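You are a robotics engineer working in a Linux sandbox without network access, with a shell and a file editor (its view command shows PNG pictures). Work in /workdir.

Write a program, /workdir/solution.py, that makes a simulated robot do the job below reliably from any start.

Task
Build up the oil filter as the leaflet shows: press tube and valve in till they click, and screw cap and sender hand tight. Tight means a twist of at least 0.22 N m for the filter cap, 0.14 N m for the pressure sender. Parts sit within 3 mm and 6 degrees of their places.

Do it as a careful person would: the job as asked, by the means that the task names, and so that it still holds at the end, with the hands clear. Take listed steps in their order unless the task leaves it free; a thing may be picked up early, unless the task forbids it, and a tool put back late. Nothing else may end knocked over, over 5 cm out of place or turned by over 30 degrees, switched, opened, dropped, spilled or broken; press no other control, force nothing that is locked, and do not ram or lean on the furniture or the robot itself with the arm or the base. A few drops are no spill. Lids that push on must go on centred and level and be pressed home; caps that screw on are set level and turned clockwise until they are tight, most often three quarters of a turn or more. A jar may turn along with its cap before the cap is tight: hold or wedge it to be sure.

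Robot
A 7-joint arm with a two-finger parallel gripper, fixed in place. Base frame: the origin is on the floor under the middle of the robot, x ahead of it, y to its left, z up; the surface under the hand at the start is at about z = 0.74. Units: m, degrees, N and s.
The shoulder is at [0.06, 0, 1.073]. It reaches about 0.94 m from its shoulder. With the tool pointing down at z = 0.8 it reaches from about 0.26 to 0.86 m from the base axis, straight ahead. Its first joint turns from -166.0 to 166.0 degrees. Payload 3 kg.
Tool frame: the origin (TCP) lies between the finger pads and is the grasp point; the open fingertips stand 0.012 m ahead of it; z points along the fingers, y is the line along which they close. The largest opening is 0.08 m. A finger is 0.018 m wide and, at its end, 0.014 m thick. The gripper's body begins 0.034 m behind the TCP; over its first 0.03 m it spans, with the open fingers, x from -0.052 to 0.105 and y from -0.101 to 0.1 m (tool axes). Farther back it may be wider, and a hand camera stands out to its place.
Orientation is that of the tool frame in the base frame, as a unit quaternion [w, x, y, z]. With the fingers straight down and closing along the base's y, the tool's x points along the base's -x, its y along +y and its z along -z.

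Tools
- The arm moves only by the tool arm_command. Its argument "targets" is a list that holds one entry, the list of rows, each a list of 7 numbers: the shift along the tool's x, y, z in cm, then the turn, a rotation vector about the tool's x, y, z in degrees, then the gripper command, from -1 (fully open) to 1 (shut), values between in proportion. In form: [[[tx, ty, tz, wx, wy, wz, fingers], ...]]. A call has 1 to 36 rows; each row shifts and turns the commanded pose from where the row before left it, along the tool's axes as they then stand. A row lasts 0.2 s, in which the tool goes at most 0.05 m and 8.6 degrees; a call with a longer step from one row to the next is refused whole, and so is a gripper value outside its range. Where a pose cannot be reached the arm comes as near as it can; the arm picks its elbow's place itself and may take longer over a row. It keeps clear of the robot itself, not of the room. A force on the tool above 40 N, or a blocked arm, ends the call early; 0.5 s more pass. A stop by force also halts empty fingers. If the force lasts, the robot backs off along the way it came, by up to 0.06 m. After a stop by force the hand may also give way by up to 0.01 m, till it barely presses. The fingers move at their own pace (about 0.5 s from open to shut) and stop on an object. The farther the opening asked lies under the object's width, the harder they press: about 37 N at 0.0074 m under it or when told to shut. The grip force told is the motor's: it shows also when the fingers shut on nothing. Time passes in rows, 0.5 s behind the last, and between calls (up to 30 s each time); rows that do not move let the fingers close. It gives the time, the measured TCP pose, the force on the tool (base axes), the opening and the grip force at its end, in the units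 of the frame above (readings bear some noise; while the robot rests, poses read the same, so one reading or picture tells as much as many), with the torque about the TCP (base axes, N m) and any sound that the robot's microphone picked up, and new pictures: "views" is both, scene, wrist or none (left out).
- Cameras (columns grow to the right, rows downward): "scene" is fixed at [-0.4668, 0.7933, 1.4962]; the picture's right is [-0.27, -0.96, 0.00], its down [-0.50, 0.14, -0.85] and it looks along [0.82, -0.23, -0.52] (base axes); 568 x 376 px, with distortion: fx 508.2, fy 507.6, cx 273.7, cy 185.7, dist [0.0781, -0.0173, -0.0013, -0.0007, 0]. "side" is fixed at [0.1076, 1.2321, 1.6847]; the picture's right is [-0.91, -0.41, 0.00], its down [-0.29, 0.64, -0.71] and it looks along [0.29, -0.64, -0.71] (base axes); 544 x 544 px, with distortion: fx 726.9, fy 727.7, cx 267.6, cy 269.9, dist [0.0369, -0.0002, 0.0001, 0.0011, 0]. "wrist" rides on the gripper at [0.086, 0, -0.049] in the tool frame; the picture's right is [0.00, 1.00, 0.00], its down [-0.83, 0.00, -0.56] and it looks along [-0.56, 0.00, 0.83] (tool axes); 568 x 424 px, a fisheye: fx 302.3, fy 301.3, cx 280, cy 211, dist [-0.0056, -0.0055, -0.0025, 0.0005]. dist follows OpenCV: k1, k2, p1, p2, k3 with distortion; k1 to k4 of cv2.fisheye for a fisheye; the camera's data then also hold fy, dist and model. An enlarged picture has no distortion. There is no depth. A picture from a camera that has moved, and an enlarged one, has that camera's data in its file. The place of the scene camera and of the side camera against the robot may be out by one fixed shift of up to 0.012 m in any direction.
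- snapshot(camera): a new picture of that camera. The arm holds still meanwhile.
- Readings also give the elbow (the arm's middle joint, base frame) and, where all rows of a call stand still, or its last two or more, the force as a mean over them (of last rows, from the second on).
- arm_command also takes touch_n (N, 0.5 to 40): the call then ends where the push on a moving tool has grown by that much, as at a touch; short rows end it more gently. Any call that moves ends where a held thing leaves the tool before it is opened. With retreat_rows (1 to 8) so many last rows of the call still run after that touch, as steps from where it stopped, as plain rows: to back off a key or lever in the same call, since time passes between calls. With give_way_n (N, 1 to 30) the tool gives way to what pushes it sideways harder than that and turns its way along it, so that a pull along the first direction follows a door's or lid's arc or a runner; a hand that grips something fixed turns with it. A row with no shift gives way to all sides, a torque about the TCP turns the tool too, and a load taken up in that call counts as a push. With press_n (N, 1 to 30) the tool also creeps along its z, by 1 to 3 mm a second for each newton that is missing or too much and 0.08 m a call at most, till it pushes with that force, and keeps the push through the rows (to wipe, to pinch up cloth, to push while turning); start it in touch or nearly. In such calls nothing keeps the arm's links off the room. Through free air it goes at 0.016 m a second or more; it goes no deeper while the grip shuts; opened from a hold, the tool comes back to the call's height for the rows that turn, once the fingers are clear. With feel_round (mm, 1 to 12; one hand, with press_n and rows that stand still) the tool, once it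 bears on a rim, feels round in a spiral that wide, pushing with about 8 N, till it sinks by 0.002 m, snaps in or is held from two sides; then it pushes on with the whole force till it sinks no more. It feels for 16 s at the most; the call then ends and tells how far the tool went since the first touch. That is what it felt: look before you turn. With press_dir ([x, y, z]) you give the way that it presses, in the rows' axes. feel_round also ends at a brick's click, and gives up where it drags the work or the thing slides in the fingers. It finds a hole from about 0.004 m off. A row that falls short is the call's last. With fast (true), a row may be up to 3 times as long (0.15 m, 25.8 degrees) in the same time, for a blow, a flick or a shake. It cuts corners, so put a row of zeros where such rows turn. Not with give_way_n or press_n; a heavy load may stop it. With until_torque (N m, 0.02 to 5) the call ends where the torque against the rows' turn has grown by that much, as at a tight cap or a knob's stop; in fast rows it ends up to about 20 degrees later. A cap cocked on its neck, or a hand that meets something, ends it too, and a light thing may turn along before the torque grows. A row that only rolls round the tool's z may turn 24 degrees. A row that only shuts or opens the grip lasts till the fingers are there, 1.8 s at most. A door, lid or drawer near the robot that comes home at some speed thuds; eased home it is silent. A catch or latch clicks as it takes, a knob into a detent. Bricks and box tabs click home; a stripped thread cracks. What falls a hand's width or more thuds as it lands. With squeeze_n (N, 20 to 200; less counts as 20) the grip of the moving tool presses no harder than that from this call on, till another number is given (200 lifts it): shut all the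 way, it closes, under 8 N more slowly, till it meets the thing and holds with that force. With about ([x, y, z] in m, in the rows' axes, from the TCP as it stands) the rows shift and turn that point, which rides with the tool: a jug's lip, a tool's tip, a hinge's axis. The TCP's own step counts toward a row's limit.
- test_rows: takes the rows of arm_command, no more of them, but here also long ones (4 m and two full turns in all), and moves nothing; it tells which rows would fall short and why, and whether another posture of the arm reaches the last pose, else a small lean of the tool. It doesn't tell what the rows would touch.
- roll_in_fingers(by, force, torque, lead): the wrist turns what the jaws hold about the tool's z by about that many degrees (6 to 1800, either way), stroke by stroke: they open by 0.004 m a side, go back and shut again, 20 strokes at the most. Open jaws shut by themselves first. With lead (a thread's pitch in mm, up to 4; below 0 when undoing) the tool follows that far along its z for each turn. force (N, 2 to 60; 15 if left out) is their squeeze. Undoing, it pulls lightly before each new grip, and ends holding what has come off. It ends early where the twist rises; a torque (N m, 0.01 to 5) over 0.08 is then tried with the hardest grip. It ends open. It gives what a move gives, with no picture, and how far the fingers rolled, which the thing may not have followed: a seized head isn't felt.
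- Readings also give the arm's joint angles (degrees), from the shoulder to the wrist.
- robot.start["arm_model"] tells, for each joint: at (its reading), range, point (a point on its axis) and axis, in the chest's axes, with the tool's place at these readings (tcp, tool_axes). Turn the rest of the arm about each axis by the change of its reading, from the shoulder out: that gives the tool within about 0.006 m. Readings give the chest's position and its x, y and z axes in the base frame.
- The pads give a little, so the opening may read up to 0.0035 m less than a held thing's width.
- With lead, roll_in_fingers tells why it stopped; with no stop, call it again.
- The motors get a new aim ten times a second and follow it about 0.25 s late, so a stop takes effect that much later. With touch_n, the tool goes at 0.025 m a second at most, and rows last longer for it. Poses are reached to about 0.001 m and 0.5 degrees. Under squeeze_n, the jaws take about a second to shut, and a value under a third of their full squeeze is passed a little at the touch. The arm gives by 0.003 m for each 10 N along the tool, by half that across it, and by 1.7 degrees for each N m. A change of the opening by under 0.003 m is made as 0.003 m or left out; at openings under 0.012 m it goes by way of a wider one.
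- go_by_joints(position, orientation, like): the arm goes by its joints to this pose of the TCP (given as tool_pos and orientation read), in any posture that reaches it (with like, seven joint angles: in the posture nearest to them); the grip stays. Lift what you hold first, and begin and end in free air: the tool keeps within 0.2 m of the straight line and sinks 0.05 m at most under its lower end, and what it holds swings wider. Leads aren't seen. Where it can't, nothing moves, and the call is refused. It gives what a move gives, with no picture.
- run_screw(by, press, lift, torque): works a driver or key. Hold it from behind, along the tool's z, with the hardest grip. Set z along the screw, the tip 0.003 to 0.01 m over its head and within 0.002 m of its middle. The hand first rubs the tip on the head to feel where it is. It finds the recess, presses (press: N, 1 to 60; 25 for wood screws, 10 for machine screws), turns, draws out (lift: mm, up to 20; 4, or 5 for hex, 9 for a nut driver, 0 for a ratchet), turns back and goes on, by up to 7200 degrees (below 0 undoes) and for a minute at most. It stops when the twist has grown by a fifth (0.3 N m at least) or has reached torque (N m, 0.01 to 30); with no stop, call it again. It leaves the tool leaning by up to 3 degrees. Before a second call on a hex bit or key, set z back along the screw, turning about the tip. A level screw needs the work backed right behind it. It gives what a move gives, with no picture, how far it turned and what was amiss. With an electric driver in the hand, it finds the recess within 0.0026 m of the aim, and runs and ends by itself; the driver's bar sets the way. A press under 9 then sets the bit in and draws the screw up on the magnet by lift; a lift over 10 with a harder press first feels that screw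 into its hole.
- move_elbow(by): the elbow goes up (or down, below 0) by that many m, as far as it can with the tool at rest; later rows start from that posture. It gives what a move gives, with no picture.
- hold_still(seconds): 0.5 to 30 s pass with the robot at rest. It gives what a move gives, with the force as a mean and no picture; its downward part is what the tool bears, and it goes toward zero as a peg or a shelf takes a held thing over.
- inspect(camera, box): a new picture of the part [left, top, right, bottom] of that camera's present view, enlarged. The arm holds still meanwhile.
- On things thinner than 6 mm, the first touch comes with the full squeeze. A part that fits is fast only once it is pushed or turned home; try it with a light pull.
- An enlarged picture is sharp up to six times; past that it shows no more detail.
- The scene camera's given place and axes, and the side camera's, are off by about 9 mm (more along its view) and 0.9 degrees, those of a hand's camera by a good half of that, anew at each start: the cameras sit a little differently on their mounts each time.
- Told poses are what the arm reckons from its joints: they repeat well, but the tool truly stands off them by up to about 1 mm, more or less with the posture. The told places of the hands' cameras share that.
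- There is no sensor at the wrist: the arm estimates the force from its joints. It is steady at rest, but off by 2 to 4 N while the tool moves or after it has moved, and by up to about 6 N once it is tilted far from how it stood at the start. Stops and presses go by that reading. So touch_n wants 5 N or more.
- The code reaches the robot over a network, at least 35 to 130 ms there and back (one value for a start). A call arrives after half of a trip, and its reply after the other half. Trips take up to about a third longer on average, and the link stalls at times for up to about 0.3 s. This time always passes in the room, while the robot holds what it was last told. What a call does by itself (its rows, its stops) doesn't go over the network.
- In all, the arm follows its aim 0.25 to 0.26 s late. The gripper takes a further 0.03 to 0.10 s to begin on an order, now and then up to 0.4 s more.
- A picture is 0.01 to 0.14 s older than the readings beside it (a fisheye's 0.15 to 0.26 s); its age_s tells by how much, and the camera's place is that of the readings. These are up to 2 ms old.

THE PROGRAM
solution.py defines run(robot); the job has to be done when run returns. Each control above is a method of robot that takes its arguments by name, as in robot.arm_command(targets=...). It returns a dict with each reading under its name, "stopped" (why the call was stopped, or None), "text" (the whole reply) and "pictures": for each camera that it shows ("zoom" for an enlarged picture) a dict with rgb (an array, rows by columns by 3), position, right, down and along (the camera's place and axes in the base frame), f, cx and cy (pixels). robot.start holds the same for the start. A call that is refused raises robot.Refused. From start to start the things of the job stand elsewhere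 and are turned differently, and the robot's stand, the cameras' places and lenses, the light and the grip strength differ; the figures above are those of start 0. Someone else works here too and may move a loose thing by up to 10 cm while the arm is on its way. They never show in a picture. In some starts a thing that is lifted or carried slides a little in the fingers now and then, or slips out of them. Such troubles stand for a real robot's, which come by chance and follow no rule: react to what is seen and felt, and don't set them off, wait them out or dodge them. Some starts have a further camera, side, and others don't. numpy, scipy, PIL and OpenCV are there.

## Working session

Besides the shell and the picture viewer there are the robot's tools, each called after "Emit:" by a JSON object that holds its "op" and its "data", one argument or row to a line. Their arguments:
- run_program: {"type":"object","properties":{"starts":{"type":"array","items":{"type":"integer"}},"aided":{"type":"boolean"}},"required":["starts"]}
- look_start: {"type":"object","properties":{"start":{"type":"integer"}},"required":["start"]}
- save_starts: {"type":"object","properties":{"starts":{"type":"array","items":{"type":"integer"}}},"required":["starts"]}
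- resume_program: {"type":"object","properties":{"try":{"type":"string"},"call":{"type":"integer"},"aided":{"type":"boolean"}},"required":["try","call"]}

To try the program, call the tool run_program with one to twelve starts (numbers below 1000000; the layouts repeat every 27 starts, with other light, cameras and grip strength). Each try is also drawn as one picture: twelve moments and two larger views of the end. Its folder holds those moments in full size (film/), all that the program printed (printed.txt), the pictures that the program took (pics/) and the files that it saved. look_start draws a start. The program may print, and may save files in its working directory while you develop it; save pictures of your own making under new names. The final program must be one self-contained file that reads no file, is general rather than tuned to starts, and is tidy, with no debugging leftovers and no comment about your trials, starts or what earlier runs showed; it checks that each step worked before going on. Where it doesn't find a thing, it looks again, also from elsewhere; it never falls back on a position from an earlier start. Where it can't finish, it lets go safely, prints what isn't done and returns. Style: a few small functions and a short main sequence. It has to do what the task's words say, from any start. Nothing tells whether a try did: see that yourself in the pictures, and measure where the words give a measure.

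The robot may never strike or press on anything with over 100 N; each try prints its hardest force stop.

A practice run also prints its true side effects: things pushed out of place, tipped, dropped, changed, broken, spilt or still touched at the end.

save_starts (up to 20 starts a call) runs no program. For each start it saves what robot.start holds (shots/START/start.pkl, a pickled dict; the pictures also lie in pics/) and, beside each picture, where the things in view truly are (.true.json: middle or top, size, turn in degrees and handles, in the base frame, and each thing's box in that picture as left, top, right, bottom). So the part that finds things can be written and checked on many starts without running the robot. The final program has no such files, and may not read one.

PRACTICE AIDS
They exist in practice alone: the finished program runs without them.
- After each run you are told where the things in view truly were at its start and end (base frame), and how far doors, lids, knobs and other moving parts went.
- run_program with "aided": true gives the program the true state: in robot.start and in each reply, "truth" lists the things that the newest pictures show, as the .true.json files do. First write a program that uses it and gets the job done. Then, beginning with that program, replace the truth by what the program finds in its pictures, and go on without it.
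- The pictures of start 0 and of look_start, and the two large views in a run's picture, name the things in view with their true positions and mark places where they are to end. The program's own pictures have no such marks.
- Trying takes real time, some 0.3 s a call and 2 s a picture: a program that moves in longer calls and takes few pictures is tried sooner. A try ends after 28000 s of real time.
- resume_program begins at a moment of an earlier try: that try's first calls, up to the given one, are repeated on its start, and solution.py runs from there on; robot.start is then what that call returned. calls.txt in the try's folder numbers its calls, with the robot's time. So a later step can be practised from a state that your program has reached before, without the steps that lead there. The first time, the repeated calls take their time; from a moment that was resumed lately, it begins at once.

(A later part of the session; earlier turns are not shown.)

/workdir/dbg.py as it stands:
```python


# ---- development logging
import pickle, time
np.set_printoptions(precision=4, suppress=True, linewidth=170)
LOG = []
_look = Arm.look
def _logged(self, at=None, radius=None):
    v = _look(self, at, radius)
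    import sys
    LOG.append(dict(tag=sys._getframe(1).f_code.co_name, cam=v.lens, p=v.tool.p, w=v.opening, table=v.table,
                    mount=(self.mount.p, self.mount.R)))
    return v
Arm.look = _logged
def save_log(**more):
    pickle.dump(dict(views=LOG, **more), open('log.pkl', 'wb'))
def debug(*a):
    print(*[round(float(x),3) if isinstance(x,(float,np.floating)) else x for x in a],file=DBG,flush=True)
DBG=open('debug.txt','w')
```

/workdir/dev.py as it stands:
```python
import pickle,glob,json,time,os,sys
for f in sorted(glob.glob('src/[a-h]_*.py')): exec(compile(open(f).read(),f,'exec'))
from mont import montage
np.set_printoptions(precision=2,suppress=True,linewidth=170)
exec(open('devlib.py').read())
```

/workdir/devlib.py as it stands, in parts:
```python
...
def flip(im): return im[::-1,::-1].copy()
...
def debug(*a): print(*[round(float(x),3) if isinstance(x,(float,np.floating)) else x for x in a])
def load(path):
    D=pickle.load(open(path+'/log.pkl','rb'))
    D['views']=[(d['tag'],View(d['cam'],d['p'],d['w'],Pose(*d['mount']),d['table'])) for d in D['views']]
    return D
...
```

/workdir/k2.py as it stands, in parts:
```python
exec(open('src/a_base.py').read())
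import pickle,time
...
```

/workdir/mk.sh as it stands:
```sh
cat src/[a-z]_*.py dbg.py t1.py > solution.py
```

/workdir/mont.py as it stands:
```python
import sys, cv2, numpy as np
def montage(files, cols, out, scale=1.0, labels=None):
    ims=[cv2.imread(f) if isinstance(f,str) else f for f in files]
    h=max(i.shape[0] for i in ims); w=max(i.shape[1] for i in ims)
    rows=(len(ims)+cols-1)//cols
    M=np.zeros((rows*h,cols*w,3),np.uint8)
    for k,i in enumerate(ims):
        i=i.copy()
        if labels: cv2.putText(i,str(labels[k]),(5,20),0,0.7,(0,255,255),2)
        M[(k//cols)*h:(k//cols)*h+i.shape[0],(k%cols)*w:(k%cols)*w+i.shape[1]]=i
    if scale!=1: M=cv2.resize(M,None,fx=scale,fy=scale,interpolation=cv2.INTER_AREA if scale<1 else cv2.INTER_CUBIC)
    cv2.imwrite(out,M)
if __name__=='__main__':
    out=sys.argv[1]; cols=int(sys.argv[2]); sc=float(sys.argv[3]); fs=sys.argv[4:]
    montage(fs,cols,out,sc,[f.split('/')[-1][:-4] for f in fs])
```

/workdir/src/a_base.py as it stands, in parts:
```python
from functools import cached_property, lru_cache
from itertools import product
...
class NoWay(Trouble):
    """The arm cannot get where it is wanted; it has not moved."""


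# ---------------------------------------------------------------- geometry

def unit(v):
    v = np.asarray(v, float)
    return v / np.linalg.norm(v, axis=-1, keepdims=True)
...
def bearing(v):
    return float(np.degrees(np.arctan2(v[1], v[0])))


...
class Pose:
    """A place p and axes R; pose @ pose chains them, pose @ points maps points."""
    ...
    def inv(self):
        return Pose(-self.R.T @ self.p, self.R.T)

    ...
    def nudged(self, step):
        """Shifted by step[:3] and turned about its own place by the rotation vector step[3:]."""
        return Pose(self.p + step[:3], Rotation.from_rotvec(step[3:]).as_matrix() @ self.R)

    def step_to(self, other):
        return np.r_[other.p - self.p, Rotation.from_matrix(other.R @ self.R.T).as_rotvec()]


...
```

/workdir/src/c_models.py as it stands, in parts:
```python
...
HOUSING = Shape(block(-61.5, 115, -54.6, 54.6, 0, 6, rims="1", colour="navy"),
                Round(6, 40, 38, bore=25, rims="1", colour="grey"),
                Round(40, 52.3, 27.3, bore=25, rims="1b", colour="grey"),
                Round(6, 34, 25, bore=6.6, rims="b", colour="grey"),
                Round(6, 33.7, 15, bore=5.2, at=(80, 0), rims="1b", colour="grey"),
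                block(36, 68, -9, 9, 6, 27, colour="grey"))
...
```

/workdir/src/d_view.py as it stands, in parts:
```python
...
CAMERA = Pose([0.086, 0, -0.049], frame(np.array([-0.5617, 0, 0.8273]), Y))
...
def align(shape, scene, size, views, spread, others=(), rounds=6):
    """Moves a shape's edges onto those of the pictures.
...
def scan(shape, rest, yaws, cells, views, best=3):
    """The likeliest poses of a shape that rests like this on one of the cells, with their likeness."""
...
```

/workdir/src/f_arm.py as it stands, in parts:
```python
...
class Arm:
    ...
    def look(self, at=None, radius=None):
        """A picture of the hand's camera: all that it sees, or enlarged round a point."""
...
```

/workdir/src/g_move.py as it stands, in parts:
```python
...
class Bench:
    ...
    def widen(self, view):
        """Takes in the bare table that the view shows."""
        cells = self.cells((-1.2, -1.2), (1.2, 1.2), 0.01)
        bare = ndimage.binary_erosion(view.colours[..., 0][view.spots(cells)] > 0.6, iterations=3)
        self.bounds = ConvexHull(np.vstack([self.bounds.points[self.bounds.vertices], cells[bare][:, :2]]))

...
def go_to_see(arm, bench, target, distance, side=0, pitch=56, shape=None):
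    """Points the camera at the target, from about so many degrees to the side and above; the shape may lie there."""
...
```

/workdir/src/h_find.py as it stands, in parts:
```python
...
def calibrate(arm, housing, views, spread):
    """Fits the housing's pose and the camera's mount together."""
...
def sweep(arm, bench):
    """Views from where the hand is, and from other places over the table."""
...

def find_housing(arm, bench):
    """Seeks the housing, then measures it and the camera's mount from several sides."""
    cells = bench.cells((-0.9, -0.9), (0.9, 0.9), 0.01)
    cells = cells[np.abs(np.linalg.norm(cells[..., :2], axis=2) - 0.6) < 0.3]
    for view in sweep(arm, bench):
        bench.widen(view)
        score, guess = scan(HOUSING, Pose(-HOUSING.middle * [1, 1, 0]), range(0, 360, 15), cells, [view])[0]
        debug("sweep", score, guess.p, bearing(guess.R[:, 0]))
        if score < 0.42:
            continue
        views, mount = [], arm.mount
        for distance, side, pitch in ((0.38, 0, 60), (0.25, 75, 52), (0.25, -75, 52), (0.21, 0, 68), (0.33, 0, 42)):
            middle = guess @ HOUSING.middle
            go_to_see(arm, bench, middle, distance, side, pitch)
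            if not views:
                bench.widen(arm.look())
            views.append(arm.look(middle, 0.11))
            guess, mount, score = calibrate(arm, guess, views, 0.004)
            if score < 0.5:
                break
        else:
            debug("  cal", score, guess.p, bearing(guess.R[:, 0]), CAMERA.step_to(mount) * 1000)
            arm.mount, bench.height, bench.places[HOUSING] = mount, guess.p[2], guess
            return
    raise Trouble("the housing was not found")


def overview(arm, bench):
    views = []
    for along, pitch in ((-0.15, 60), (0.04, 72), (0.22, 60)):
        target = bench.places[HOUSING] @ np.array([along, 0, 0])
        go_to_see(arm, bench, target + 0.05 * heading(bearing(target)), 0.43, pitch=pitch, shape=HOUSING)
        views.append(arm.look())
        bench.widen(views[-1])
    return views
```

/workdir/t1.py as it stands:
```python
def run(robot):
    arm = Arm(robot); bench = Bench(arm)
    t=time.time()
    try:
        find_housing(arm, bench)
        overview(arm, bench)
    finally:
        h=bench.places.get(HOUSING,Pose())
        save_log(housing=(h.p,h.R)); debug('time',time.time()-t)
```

View /workdir/v/a.png

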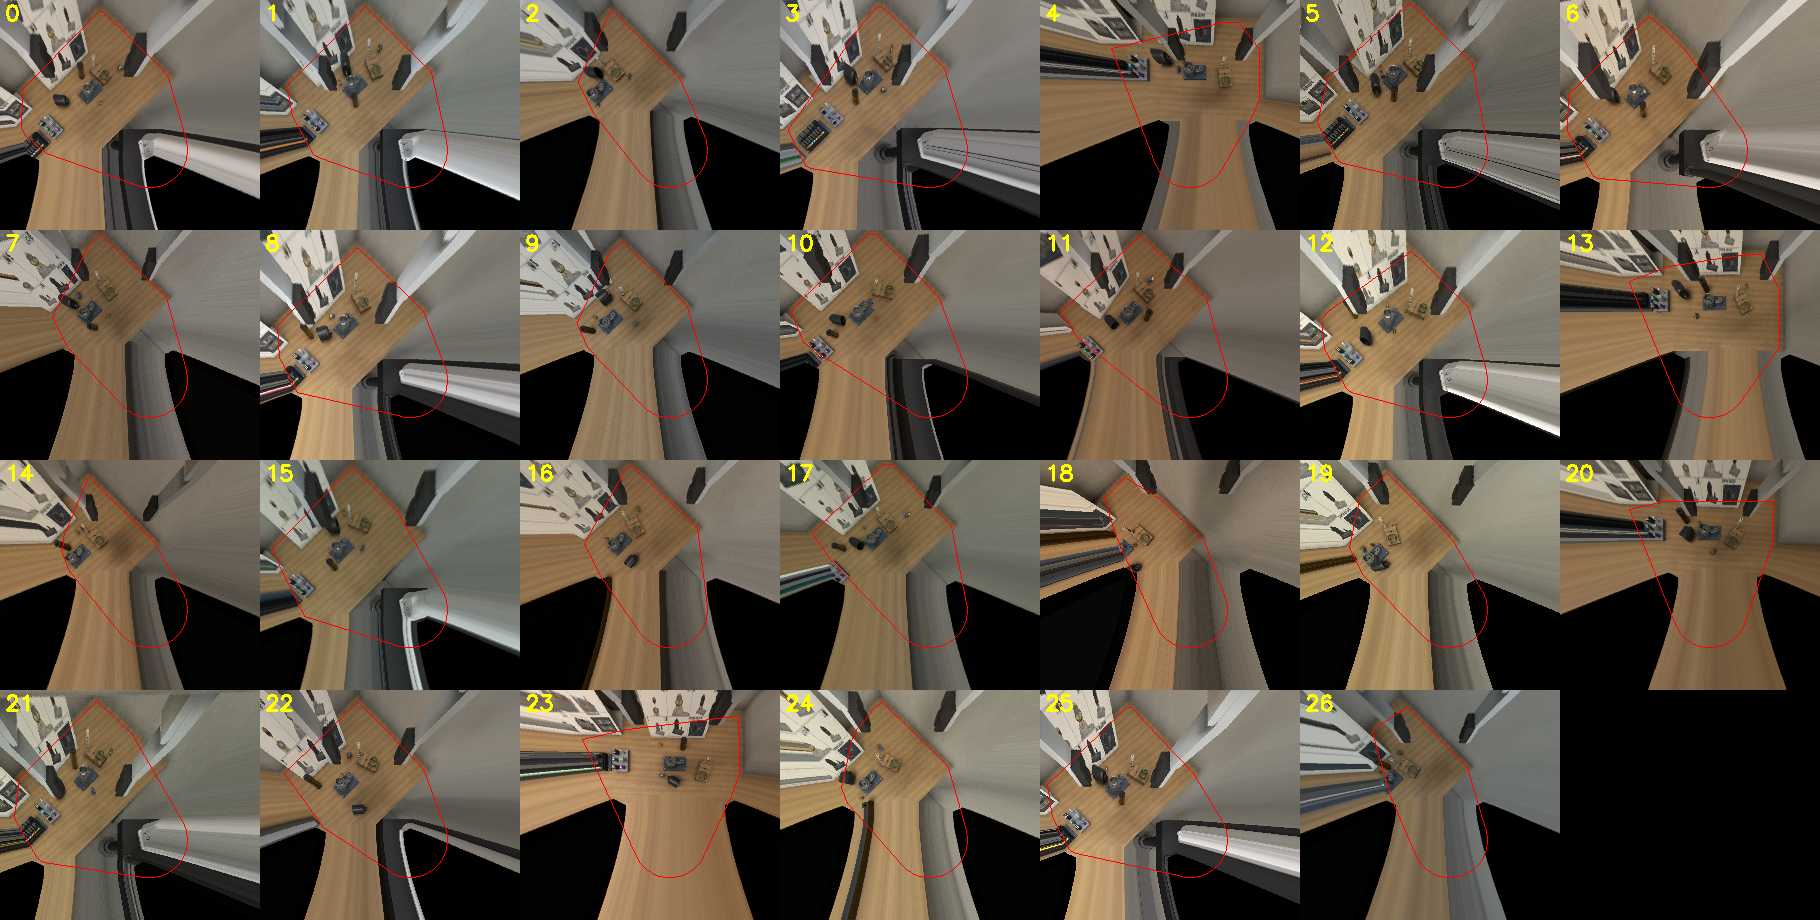

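```bash
cd /workdir && python - <<'E'
s=open('src/h_find.py').read()
a=s.index("def find_housing"); b=s.index("def overview")
s=s[:a]+'''def spot_housing(bench, view):
    bench.widen(view)
    cells = bench.cells((-0.9, -0.9), (0.9, 0.9), 0.01)
    cells = cells[np.abs(np.linalg.norm(cells[..., :2], axis=2) - 0.6) < 0.3]
    score, guess = scan(HOUSING, Pose(-HOUSING.middle * [1, 1, 0]), range(0, 360, 15), cells, [view])[0]
    debug("spot", score, guess.p, bearing(guess.R[:, 0]))
    if score < 0.38:
        raise NotSeen("the housing")
    return guess


def measure_housing(arm, bench, guess):
    """Takes the housing's pose and the camera's mount from pictures from several sides."""
    go_to_see(arm, bench, guess @ HOUSING.middle, 0.36, pitch=60)
    guess, views = spot_housing(bench, arm.look()), []
    for distance, side, pitch in ((0.33, 0, 42), (0.25, 75, 52), (0.25, -75, 52), (0.21, 0, 68), (0.36, 0, 60)):
        go_to_see(arm, bench, guess @ HOUSING.middle, distance, side, pitch)
        views.append(arm.look(guess @ HOUSING.middle, 0.11))
        guess, mount, score = calibrate(arm, guess, views, 0.006 if len(views) == 1 else 0.003)
        debug("  cal", score, guess.p, bearing(guess.R[:, 0]), CAMERA.step_to(mount) * 1000)
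        if score < 0.5:
            raise NotSeen("the housing")
    arm.mount, bench.height, bench.places[HOUSING] = mount, guess.p[2], guess


def find_housing(arm, bench):
    for view in sweep(arm, bench):
        with suppress(NoWay, NotSeen):
            return measure_housing(arm, bench, spot_housing(bench, view))
    raise NotSeen("the housing")


'''+s[b:]
open('src/h_find.py','w').write(s)
s=open('src/a_base.py').read()
s=s.replace('''it has not moved."""
''','''it has not moved."""


class NotSeen(Trouble):
    def __init__(self, name):
        super().__init__(name + " was not found")
''').replace("from functools","from contextlib import suppress\nfrom functools")
open('src/a_base.py','w').write(s)
E
sh mk.sh; python -c "import solution"; rm -f debug.txt
```

```text
(no output)
```

Emit:
{"op": "run_program", "data": {
  "starts": [18,1,2,5,6,7,12,19,22]
}}

```text
start 18: the program ran to its end; ended at 29 s after 19 calls; force stops 0; side effects: none; picture: runs/034_start18/film.png
truly, at the start (base frame, m): filter element middle [0.599, 0.609, 0.771], turned -91.0 degrees; sealing ring middle [0.568, 0.338, 0.766], turned -40.0 degrees; centre tube middle [0.614, 0.429, 0.783], turned -40.0 degrees; bypass valve middle [0.462, 0.677, 0.751], turned 56.0 degrees; filter cap middle [0.331, 0.421, 0.773], turned -65.0 degrees; pressure sender middle [0.516, 0.438, 0.751], turned 169.0 degrees
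truly, at the end (base frame, m): filter element middle [0.599, 0.609, 0.771], turned -91.0 degrees; sealing ring middle [0.568, 0.338, 0.766], turned -40.0 degrees; centre tube middle [0.614, 0.429, 0.783], turned -40.0 degrees; bypass valve middle [0.462, 0.677, 0.751], turned 56.0 degrees; filter cap middle [0.331, 0.421, 0.773], turned -65.0 degrees; pressure sender middle [0.516, 0.438, 0.751], turned 169.0 degrees; parts board middle [0.594, 0.369, 0.752], turned -40.0 degrees

start 1: the program ran to its end; ended at 27 s after 19 calls; force stops 0; side effects: none; picture: runs/034_start1/film.png
truly, at the start (base frame, m): filter element middle [0.357, 0.433, 0.771], turned 43.0 degrees; sealing ring middle [0.597, 0.272, 0.766], turned -67.0 degrees; centre tube middle [0.679, 0.333, 0.783], turned -67.0 degrees; bypass valve middle [0.518, 0.553, 0.751], turned -130.0 degrees; filter cap middle [0.597, 0.496, 0.773], turned -173.0 degrees; pressure sender middle [0.783, 0.242, 0.751], turned 40.0 degrees; slim relay middle [0.194, 0.681, 0.763], turned -45.0 degrees; cube relay middle [0.158, 0.718, 0.763], turned -45.0 degrees
truly, at the end (base frame, m): filter element middle [0.357, 0.433, 0.771], turned 43.0 degrees; sealing ring middle [0.597, 0.272, 0.766], turned -67.0 degrees; centre tube middle [0.679, 0.333, 0.783], turned -67.0 degrees; bypass valve middle [0.518, 0.553, 0.751], turned -130.0 degrees; filter cap middle [0.597, 0.496, 0.773], turned -173.0 degrees; pressure sender middle [0.783, 0.242, 0.751], turned 40.0 degrees; parts board middle [0.634, 0.288, 0.752], turned -67.0 degrees

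start 2: the program ran to its end; ended at 27 s after 19 calls; force stops 0; side effects: none; picture: runs/034_start2/film.png
truly, at the start (base frame, m): filter element middle [0.42, 0.742, 0.771], turned 125.0 degrees; sealing ring middle [0.598, 0.41, 0.766], turned -46.0 degrees; centre tube middle [0.652, 0.496, 0.783], turned -46.0 degrees; bypass valve middle [0.351, 0.555, 0.751], turned 166.0 degrees; filter cap middle [0.589, 0.569, 0.773], turned 85.0 degrees; pressure sender middle [0.581, 0.319, 0.751], turned 62.0 degrees; parts board middle [0.627, 0.438, 0.752], turned -46.0 degrees
truly, at the end (base frame, m): filter element middle [0.42, 0.742, 0.771], turned 125.0 degrees; sealing ring middle [0.598, 0.41, 0.766], turned -46.0 degrees; centre tube middle [0.652, 0.496, 0.783], turned -46.0 degrees; bypass valve middle [0.351, 0.555, 0.751], turned 166.0 degrees; filter cap middle [0.589, 0.569, 0.773], turned 85.0 degrees; pressure sender middle [0.581, 0.319, 0.751], turned 62.0 degrees; parts board middle [0.627, 0.438, 0.752], turned -46.0 degrees

start 5: the program ran to its end; ended at 27 s after 19 calls; force stops 0; side effects: none; picture: runs/034_start5/film.png
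truly, at the start (base frame, m): filter element middle [0.404, 0.445, 0.771], turned -66.0 degrees; sealing ring middle [0.629, 0.26, 0.766], turned -46.0 degrees; centre tube middle [0.683, 0.346, 0.783], turned -46.0 degrees; bypass valve middle [0.626, 0.548, 0.751], turned 170.0 degrees; filter cap middle [0.455, 0.579, 0.773], turned -171.0 degrees; pressure sender middle [0.584, 0.526, 0.751], turned -173.0 degrees; slim relay middle [0.265, 0.681, 0.763], turned -45.0 degrees; cube relay middle [0.228, 0.718, 0.763], turned -45.0 degrees; cube relay middle [0.304, 0.721, 0.763], turned -45.0 degrees
truly, at the end (base frame, m): filter element middle [0.404, 0.445, 0.771], turned -66.0 degrees; sealing ring middle [0.629, 0.26, 0.766], turned -46.0 degrees; centre tube middle [0.683, 0.346, 0.783], turned -46.0 degrees; bypass valve middle [0.626, 0.548, 0.751], turned 170.0 degrees; filter cap middle [0.455, 0.579, 0.773], turned -171.0 degrees; pressure sender middle [0.584, 0.526, 0.751], turned -173.0 degrees; parts board middle [0.658, 0.288, 0.752], turned -46.0 degrees; leaflet middle [0.792, 0.582, 0.873], turned -43.0 degrees

start 6: the program ran to its end; ended at 51 s after 31 calls; force stops 0; side effects: none; picture: runs/034_start6/film.png
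truly, at the start (base frame, m): filter element middle [0.28, 0.53, 0.771], turned 56.0 degrees; sealing ring middle [0.569, 0.373, 0.766], turned -41.0 degrees; centre tube middle [0.616, 0.463, 0.783], turned -41.0 degrees; bypass valve middle [0.461, 0.581, 0.757], turned 163.0 degrees; filter cap middle [0.383, 0.75, 0.773], turned -109.0 degrees; pressure sender middle [0.429, 0.534, 0.757], turned -145.0 degrees
truly, at the end (base frame, m): filter element middle [0.28, 0.53, 0.771], turned 56.0 degrees; sealing ring middle [0.569, 0.373, 0.766], turned -41.0 degrees; centre tube middle [0.616, 0.463, 0.783], turned -41.0 degrees; bypass valve middle [0.461, 0.581, 0.757], turned 163.0 degrees; filter cap middle [0.383, 0.75, 0.773], turned -109.0 degrees; pressure sender middle [0.429, 0.534, 0.757], turned -145.0 degrees; parts board middle [0.595, 0.403, 0.752], turned -41.0 degrees

start 7: the program ran to its end; ended at 27 s after 19 calls; force stops 0; side effects: none; picture: runs/034_start7/film.png
truly, at the start (base frame, m): filter element middle [0.403, 0.433, 0.771], turned 127.0 degrees; sealing ring middle [0.681, 0.3, 0.766], turned -52.0 degrees; centre tube middle [0.745, 0.38, 0.783], turned -52.0 degrees; bypass valve middle [0.501, 0.322, 0.751], turned 5.0 degrees; filter cap middle [0.587, 0.597, 0.773], turned -117.0 degrees; pressure sender middle [0.669, 0.555, 0.751], turned -74.0 degrees; parts board middle [0.713, 0.325, 0.752], turned -52.0 degrees
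truly, at the end (base frame, m): filter element middle [0.403, 0.433, 0.771], turned 127.0 degrees; sealing ring middle [0.681, 0.3, 0.766], turned -52.0 degrees; centre tube middle [0.745, 0.38, 0.783], turned -52.0 degrees; bypass valve middle [0.501, 0.322, 0.751], turned 5.0 degrees; filter cap middle [0.587, 0.597, 0.773], turned -117.0 degrees; pressure sender middle [0.669, 0.555, 0.751], turned -74.0 degrees; parts board middle [0.713, 0.325, 0.752], turned -52.0 degrees

start 12: the program ran to its end; ended at 53 s after 33 calls; force stops 0; side effects: none; picture: runs/034_start12/film.png
truly, at the start (base frame, m): filter element middle [0.495, 0.756, 0.771], turned 130.0 degrees; sealing ring middle [0.526, 0.235, 0.766], turned -23.0 degrees; centre tube middle [0.542, 0.335, 0.783], turned -23.0 degrees; bypass valve middle [0.574, 0.502, 0.751], turned 169.0 degrees; filter cap middle [0.306, 0.645, 0.773], turned -2.0 degrees; pressure sender middle [0.379, 0.448, 0.752], turned -78.0 degrees; slim relay middle [0.159, 0.716, 0.763], turned -45.0 degrees; cube relay middle [0.122, 0.753, 0.763], turned -45.0 degrees; cube relay middle [0.198, 0.756, 0.763], turned -45.0 degrees
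truly, at the end (base frame, m): filter element middle [0.495, 0.756, 0.771], turned 130.0 degrees; sealing ring middle [0.526, 0.235, 0.766], turned -23.0 degrees; centre tube middle [0.542, 0.335, 0.783], turned -23.0 degrees; bypass valve middle [0.574, 0.502, 0.751], turned 169.0 degrees; filter cap middle [0.306, 0.645, 0.773], turned -2.0 degrees; pressure sender middle [0.379, 0.448, 0.752], turned -78.0 degrees; parts board middle [0.541, 0.272, 0.752], turned -23.0 degrees; leaflet middle [0.719, 0.572, 0.873], turned -51.0 degrees

start 19: the program ran to its end; ended at 28 s after 19 calls; force stops 0; side effects: none; picture: runs/034_start19/film.png
truly, at the start (base frame, m): filter element middle [0.4, 0.754, 0.771], turned 20.0 degrees; sealing ring middle [0.552, 0.44, 0.766], turned -76.0 degrees; centre tube middle [0.642, 0.487, 0.783], turned -76.0 degrees; bypass valve middle [0.508, 0.597, 0.751], turned -47.0 degrees; filter cap middle [0.35, 0.513, 0.773], turned -76.0 degrees; pressure sender middle [0.478, 0.667, 0.751], turned -71.0 degrees; parts board middle [0.59, 0.449, 0.752], turned -76.0 degrees
truly, at the end (base frame, m): filter element middle [0.4, 0.754, 0.771], turned 20.0 degrees; sealing ring middle [0.552, 0.44, 0.766], turned -76.0 degrees; centre tube middle [0.642, 0.487, 0.783], turned -76.0 degrees; bypass valve middle [0.508, 0.597, 0.751], turned -47.0 degrees; filter cap middle [0.35, 0.513, 0.773], turned -76.0 degrees; pressure sender middle [0.478, 0.667, 0.751], turned -71.0 degrees; parts board middle [0.59, 0.449, 0.752], turned -76.0 degrees

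start 22: the program ran to its end; ended at 27 s after 19 calls; force stops 0; side effects: none; picture: runs/034_start22/film.png
truly, at the start (base frame, m): filter element middle [0.418, 0.725, 0.771], turned -139.0 degrees; sealing ring middle [0.576, 0.301, 0.766], turned -26.0 degrees; centre tube middle [0.597, 0.401, 0.783], turned -26.0 degrees; bypass valve middle [0.481, 0.528, 0.757], turned -175.0 degrees; filter cap middle [0.227, 0.396, 0.773], turned -85.0 degrees; pressure sender middle [0.64, 0.481, 0.751], turned 43.0 degrees; parts board middle [0.593, 0.337, 0.752], turned -26.0 degrees
truly, at the end (base frame, m): filter element middle [0.418, 0.725, 0.771], turned -139.0 degrees; sealing ring middle [0.576, 0.301, 0.766], turned -26.0 degrees; centre tube middle [0.597, 0.401, 0.783], turned -26.0 degrees; bypass valve middle [0.481, 0.528, 0.757], turned -175.0 degrees; filter cap middle [0.227, 0.396, 0.773], turned -85.0 degrees; pressure sender middle [0.64, 0.481, 0.751], turned 43.0 degrees; parts board middle [0.593, 0.337, 0.752], turned -26.0 degrees
```

```bash
cd /workdir && for s in 6 12; do cat runs/034_start$s/debug.txt | cut -c1-110; done; for s in 18 1 2 5 7 19 22; do grep cal runs/034_start$s/debug.txt | tail -1| cut -c1-120; done; python - <<'E'
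exec(open('dev.py').read())
ims=[]
for s in (5,6,12,7):
    D=load(f'runs/034_start{s}')
    ims+=[flip(v.rgb[...,::-1]) for t,v in D['views'] if t=='overview']
montage(ims,3,'v/a.png',1)
E
```

```text
spot 0.458 [0.4052 0.5956 0.74  ] -41.0
spot 0.427 [0.4036 0.5904 0.74  ] -41.0
  cal 0.869 [0.4003 0.588  0.748 ] -45.385 [-0.4582 -0.3275  2.1758 -4.7222 -9.83    0.7558]
  cal 0.553 [0.3994 0.5906 0.7499] -45.063 [ -2.5057  -0.1325   0.8902  -7.5195 -10.2723  -6.2601]
  cal 0.449 [0.4023 0.5937 0.7317] -45.487 [ -0.6564   2.4801  19.8269  -3.1917 -14.2175   4.203 ]
spot 0.406 [-0.8685  0.2364  0.74  ] -169.0
spot 0.444 [0.4011 0.6016 0.74  ] -45.0
spot 0.466 [0.4039 0.5915 0.74  ] -41.0
  cal 0.87 [0.4003 0.5882 0.748 ] -45.403 [-0.6895 -0.229   2.2203 -4.3507 -7.3971  0.6572]
  cal 0.57 [0.3996 0.5912 0.7496] -45.423 [-3.249   0.6969  1.0358 -7.274  -6.474  -2.4592]
  cal 0.776 [0.4043 0.5975 0.7332] -43.981 [ -6.857   -3.385   19.2345  -9.6795  -9.14   -21.4758]
  cal 0.876 [0.4061 0.5974 0.7406] -45.372 [-8.518   0.6951 11.8228 -4.7826 -9.1992  1.5706]
  cal 0.867 [0.4059 0.5973 0.7402] -45.004 [-8.8154 -0.1667 11.9625 -4.8005 -7.455  -5.4183]
time 73.992
spot 0.477 [0.4496 0.4818 0.74  ] -38.0
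spot 0.49 [0.4492 0.4888 0.74  ] -41.0
  cal 0.884 [0.4465 0.4904 0.7474] -45.586 [  0.2492  -0.7764   1.8429   2.2572 -10.7312  -0.6128]
  cal 0.872 [0.4397 0.4918 0.7481] -45.424 [  3.6206   4.2264   0.3605   1.3811 -10.8183  -3.6726]
  cal 0.886 [0.4415 0.4916 0.7349] -45.203 [  5.4756   1.9544  13.3585   0.2626 -10.203   -6.6506]
  cal 0.424 [0.4419 0.4908 0.7263] -42.748 [  9.251    8.1287  -0.6888  59.8896  -8.6908 -38.5181]
spot 0.396 [-0.8405  0.2147  0.74  ] -158.0
spot 0.557 [0.4491 0.4916 0.74  ] -45.0
spot 0.448 [0.4485 0.4934 0.74  ] -49.0
  cal 0.884 [0.4462 0.4915 0.7478] -45.596 [-0.2684 -0.0751  2.0741  2.2471 -6.761   0.1754]
  cal 0.877 [0.4411 0.4921 0.7483] -45.749 [ 3.0049  4.3202  0.3539  2.2383 -6.7307  2.3707]
  cal 0.878 [0.4418 0.492  0.7445] -45.579 [ 4.0072  3.1966  3.9302  1.4124 -7.9641  0.3207]
  cal 0.891 [0.442  0.4921 0.7426] -45.796 [ 3.9761  3.6456  4.9432  0.5678 -5.4751  4.3919]
  cal 0.862 [0.4419 0.4919 0.7442] -45.441 [  5.3671   2.1334   4.4027  -2.01   -12.8375  -2.4423]
time 71.36
  cal 0.895 [0.4411 0.5617 0.7391] -45.299 [-0.6523  1.4439 -2.6446  6.7695  1.9416 12.4734]
  cal 0.808 [0.4772 0.4554 0.7388] -44.489 [ 0.7613 -0.4966 -0.6615 -2.9194  5.4632 -6.7584]
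  cal 0.882 [0.4416 0.5621 0.7418] -45.405 [-3.3091 -6.8058  4.3885 -9.0509 -8.5013 -1.2218]
  cal 0.896 [0.5475 0.4562 0.7402] -45.046 [ 3.7212 -4.9368 -1.5341 -9.1156 -2.3134 -2.7488]
  cal 0.856 [0.5115 0.4932 0.7397] -45.552 [ 9.1485 -4.843  -6.2489 -3.6155  0.225  16.8917]
  cal 0.875 [0.4059 0.5984 0.7421] -45.487 [ 0.3024  5.3079 -1.3252 15.9036  2.1387 14.1684]
  cal 0.896 [0.4067 0.5264 0.74  ] -45.312 [ 1.4177  4.0708  3.1159  0.521   6.3428 -0.3363]
```

View /workdir/v/a.png

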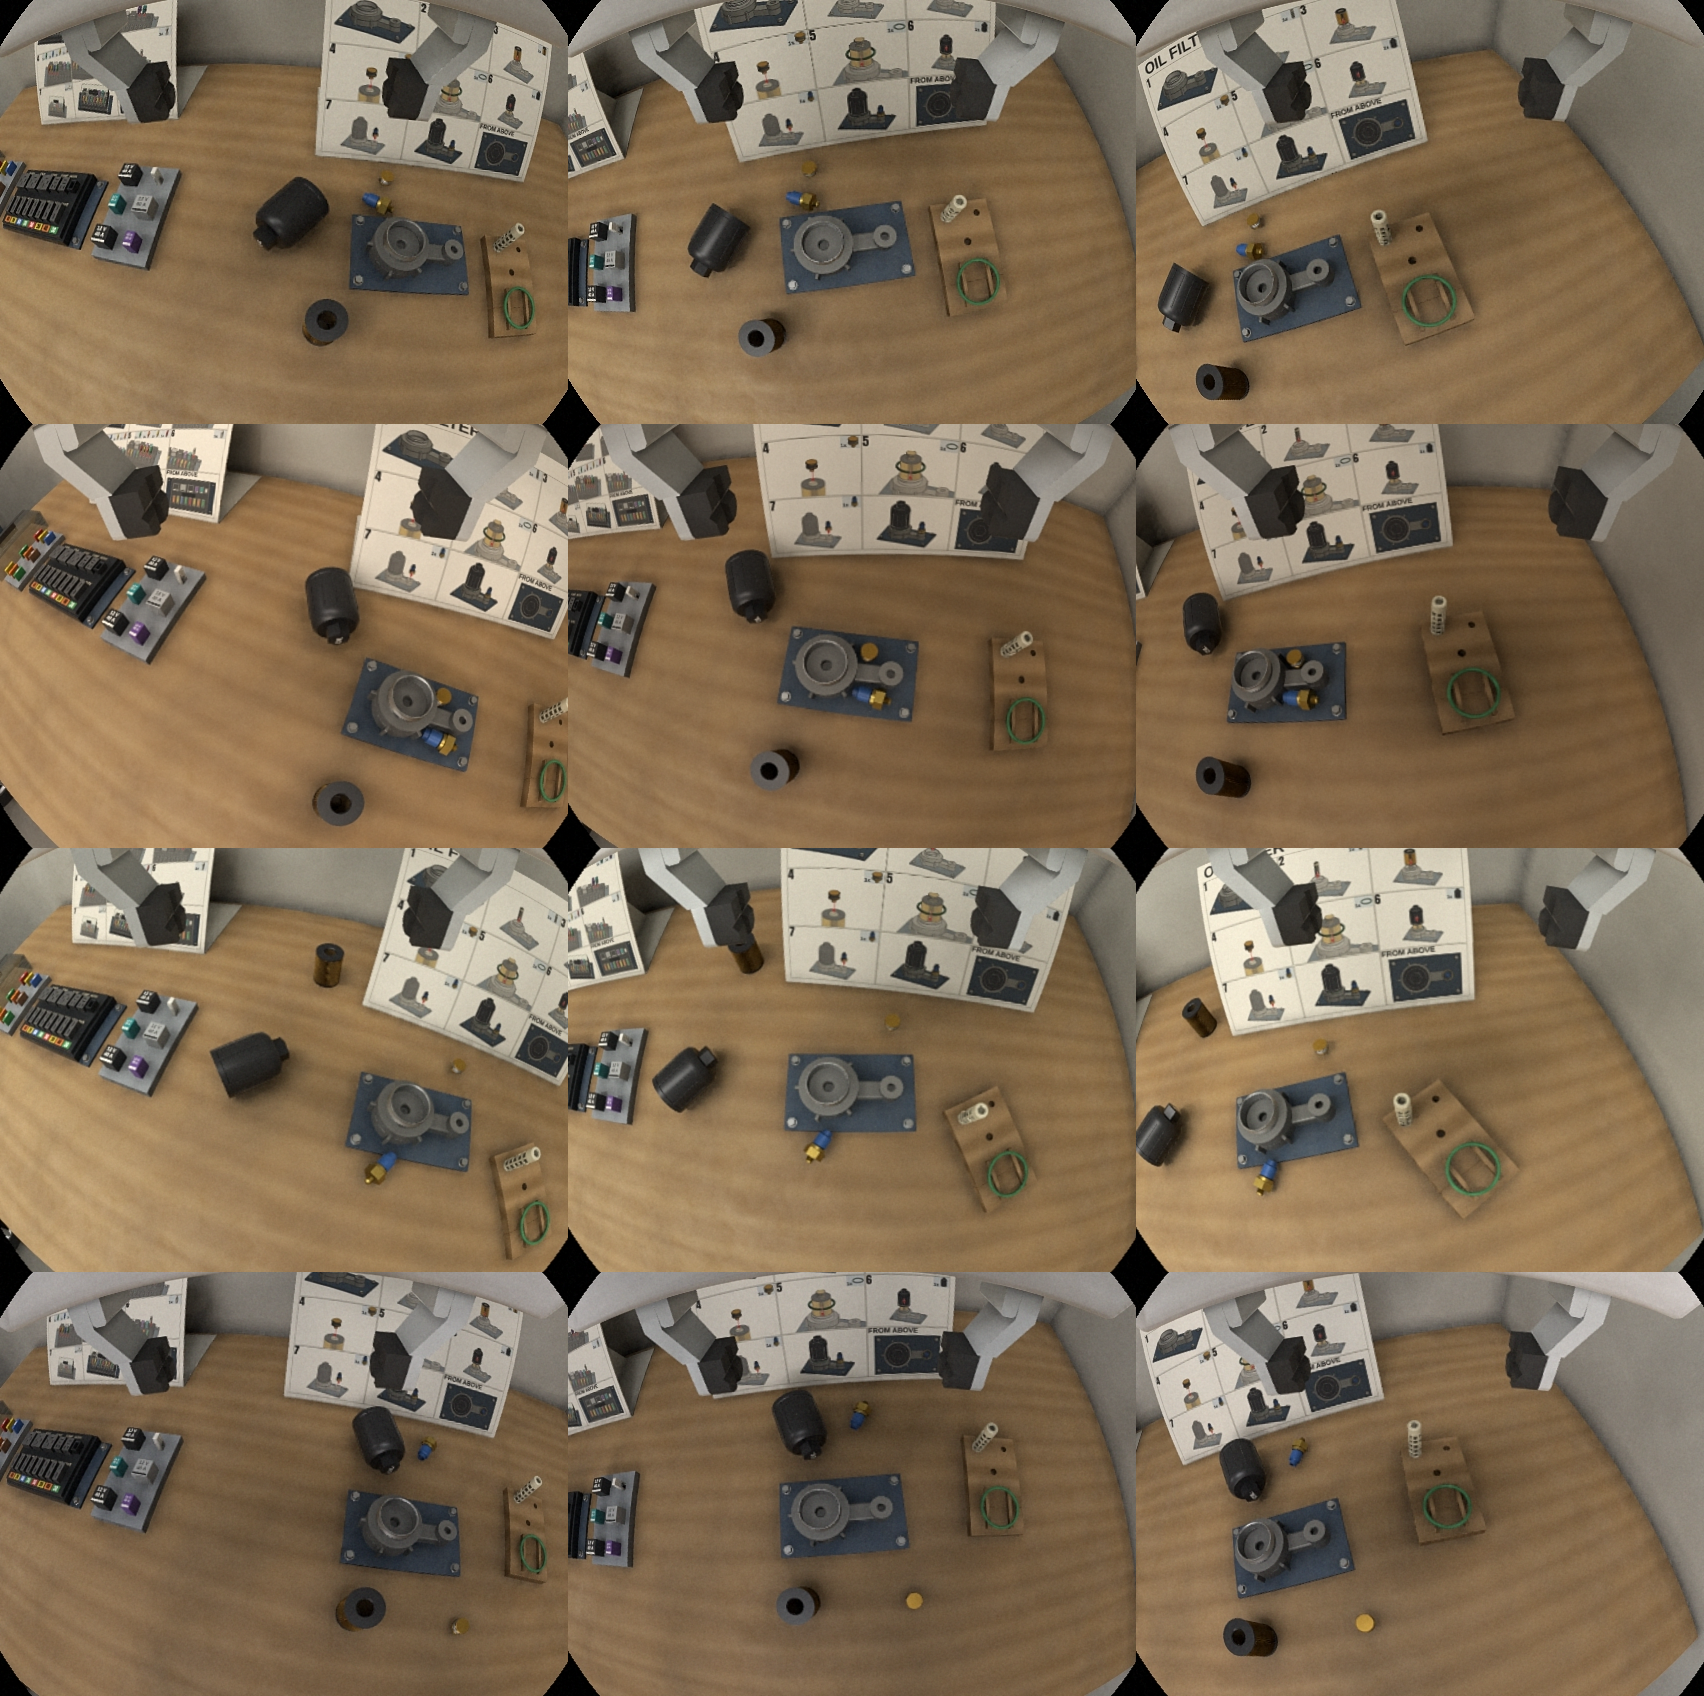

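```bash
cd /workdir && cat > p2.py <<'E'
exec(open('dev.py').read())
from scipy.optimize import least_squares
for s in (18,1,2,5,6,7,12,19,22):
    D=load(f'runs/034_start{s}'); H=Pose(*D['housing'])
    V=[v for t,v in D['views'] if t=='measure_housing' and v.lens.get('model')!='fisheye'][-5:]
    M=Pose(*pickle.load(open(f'runs/034_start{s}/log.pkl','rb'))['views'][-1]['mount'])
    off=np.array([v.tool.inv@v.lens['position']-CAMERA.p for v in V])*1e3
    print(s,'told cam offset',off.mean(0),off.std(0))
    obs=[]
    for v in V:
        p,_,sc=align(HOUSING,lambda x:(H.nudged(x*np.r_[[0.01]*3,[0.05]*3]),M),6,[v],0.003)
        obs.append((v.tool@M).inv@p)
        if s in(6,12,1): print('    ',round(sc,2),H.step_to(p)*1e3)
    def res(x,full=False):
        h=H.nudged(np.r_[x[:3],0,0,x[3]]); m=CAMERA.nudged(x[4:])
        r=np.array([h.step_to(v.tool@m@o) for v,o in zip(V,obs)])
        if full: return r*1e3
        return np.r_[(r/np.r_[[0.0006]*3,[0.004]*3]).ravel(),x[4:7]/0.006,x[7:]/0.008]
    x=least_squares(res,np.zeros(10)).x
    print('   H',(H.p+x[:3])*1e3,round(bearing(H.R[:,0])+np.degrees(x[3]),2),'mount',x[4:]*1e3,'rms',np.sqrt((res(x,True)**2).mean(0)))
E
python p2.py
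```

```text
18 told cam offset [-0.8  -0.55 -0.02] [0.69 0.68 0.17]
   H [440.75 561.39 738.39] -44.82 mount [-0.06 -0.02 -1.52  5.98 -0.29  3.88] rms [0.23 0.24 0.33 3.59 3.14 0.78]
1 told cam offset [ 0.08  1.08 -0.19] [0.83 0.5  0.11]
     0.87 [-0.81  0.02  0.22 -5.79  2.38 -1.  ]
     0.87 [-0.21 -0.68  0.95 -6.63 -1.73  3.69]
     0.92 [-0.44  0.52  0.33  1.13  6.7   1.21]
     0.91 [ 0.49 -0.63 -0.59 -7.79  3.07 -4.11]
     0.94 [  0.1   -0.93   0.69 -12.78   1.93  -1.33]
   H [477.29 455.27 738.54] -44.62 mount [ 1.95 -0.88  0.93 -5.42 -0.61 -4.73] rms [0.41 0.48 0.66 3.45 1.57 2.84]
2 told cam offset [-0.77  0.62 -0.09] [0.58 0.71 0.22]
   H [441.28 561.96 740.6 ] -45.24 mount [-3.79 -6.75  5.   -7.39 -5.11 -4.2 ] rms [0.22 0.19 0.45 3.21 2.69 2.44]
5 told cam offset [-0.53  0.68 -0.02] [0.55 0.61 0.29]
   H [547.54 456.05 740.26] -44.97 mount [ 4.01 -5.19 -1.16 -8.9  -3.89 -4.21] rms [0.13 0.12 0.45 3.36 2.14 1.37]
6 told cam offset [-0.48  0.84  0.06] [0.66 0.49 0.19]
     0.86 [-0.69 -0.31  0.19 -1.03 -0.51 -1.01]
     0.88 [-0.14 -0.29  0.57 -3.77  5.84  1.62]
     0.9 [-0.2  -0.01  0.1  -4.1   3.46  2.48]
     0.94 [ 0.06 -0.13 -0.35 -5.43  2.15 -1.48]
     0.92 [-0.08 -0.71  0.76 -7.77  3.32 -0.91]
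   H [405.86 597.1  740.79] -45.09 mount [-8.35 -0.05 12.04 -5.06 -9.82 -3.78] rms [0.25 0.16 0.45 3.83 3.63 1.6 ]
7 told cam offset [ 0.76 -0.12  0.19] [0.5  0.61 0.28]
   H [511.25 492.89 738.77] -44.9 mount [10.11 -6.13 -4.11 -1.96 -5.1   6.22] rms [0.27 0.39 0.53 2.06 2.34 1.46]
12 told cam offset [-1.01  0.06 -0.15] [0.54 0.72 0.27]
     0.88 [-1.05 -0.27  1.59  6.62 -1.64  0.91]
     0.86 [-0.01 -0.28  0.71  1.17  3.46 -0.75]
     0.92 [-0.16  0.11  0.08 -0.96 -1.87  2.31]
     0.94 [ 0.51  0.22 -0.89 -0.67 -2.05  0.32]
     0.91 [ 0.02 -0.27 -0.03 -2.19  2.57 -0.9 ]
   H [441.66 491.65 741.78] -45.26 mount [  4.93   1.88   6.7   -0.94 -10.47  -5.23] rms [0.31 0.23 0.77 2.91 1.83 1.13]
19 told cam offset [ 0.5  -0.48  0.05] [0.46 0.45 0.19]
   H [405.58 598.14 740.61] -45.03 mount [ 0.28  3.65  0.03 14.28  3.17  5.46] rms [0.44 0.28 0.35 1.06 2.56 1.77]
22 told cam offset [ 0.59 -0.66 -0.05] [0.67 0.49 0.15]
   H [406.45 526.12 740.12] -45.1 mount [ 2.51  3.52  3.79  1.08  1.92 -4.42] rms [0.2  0.1  0.55 3.62 2.7  2.15]
```

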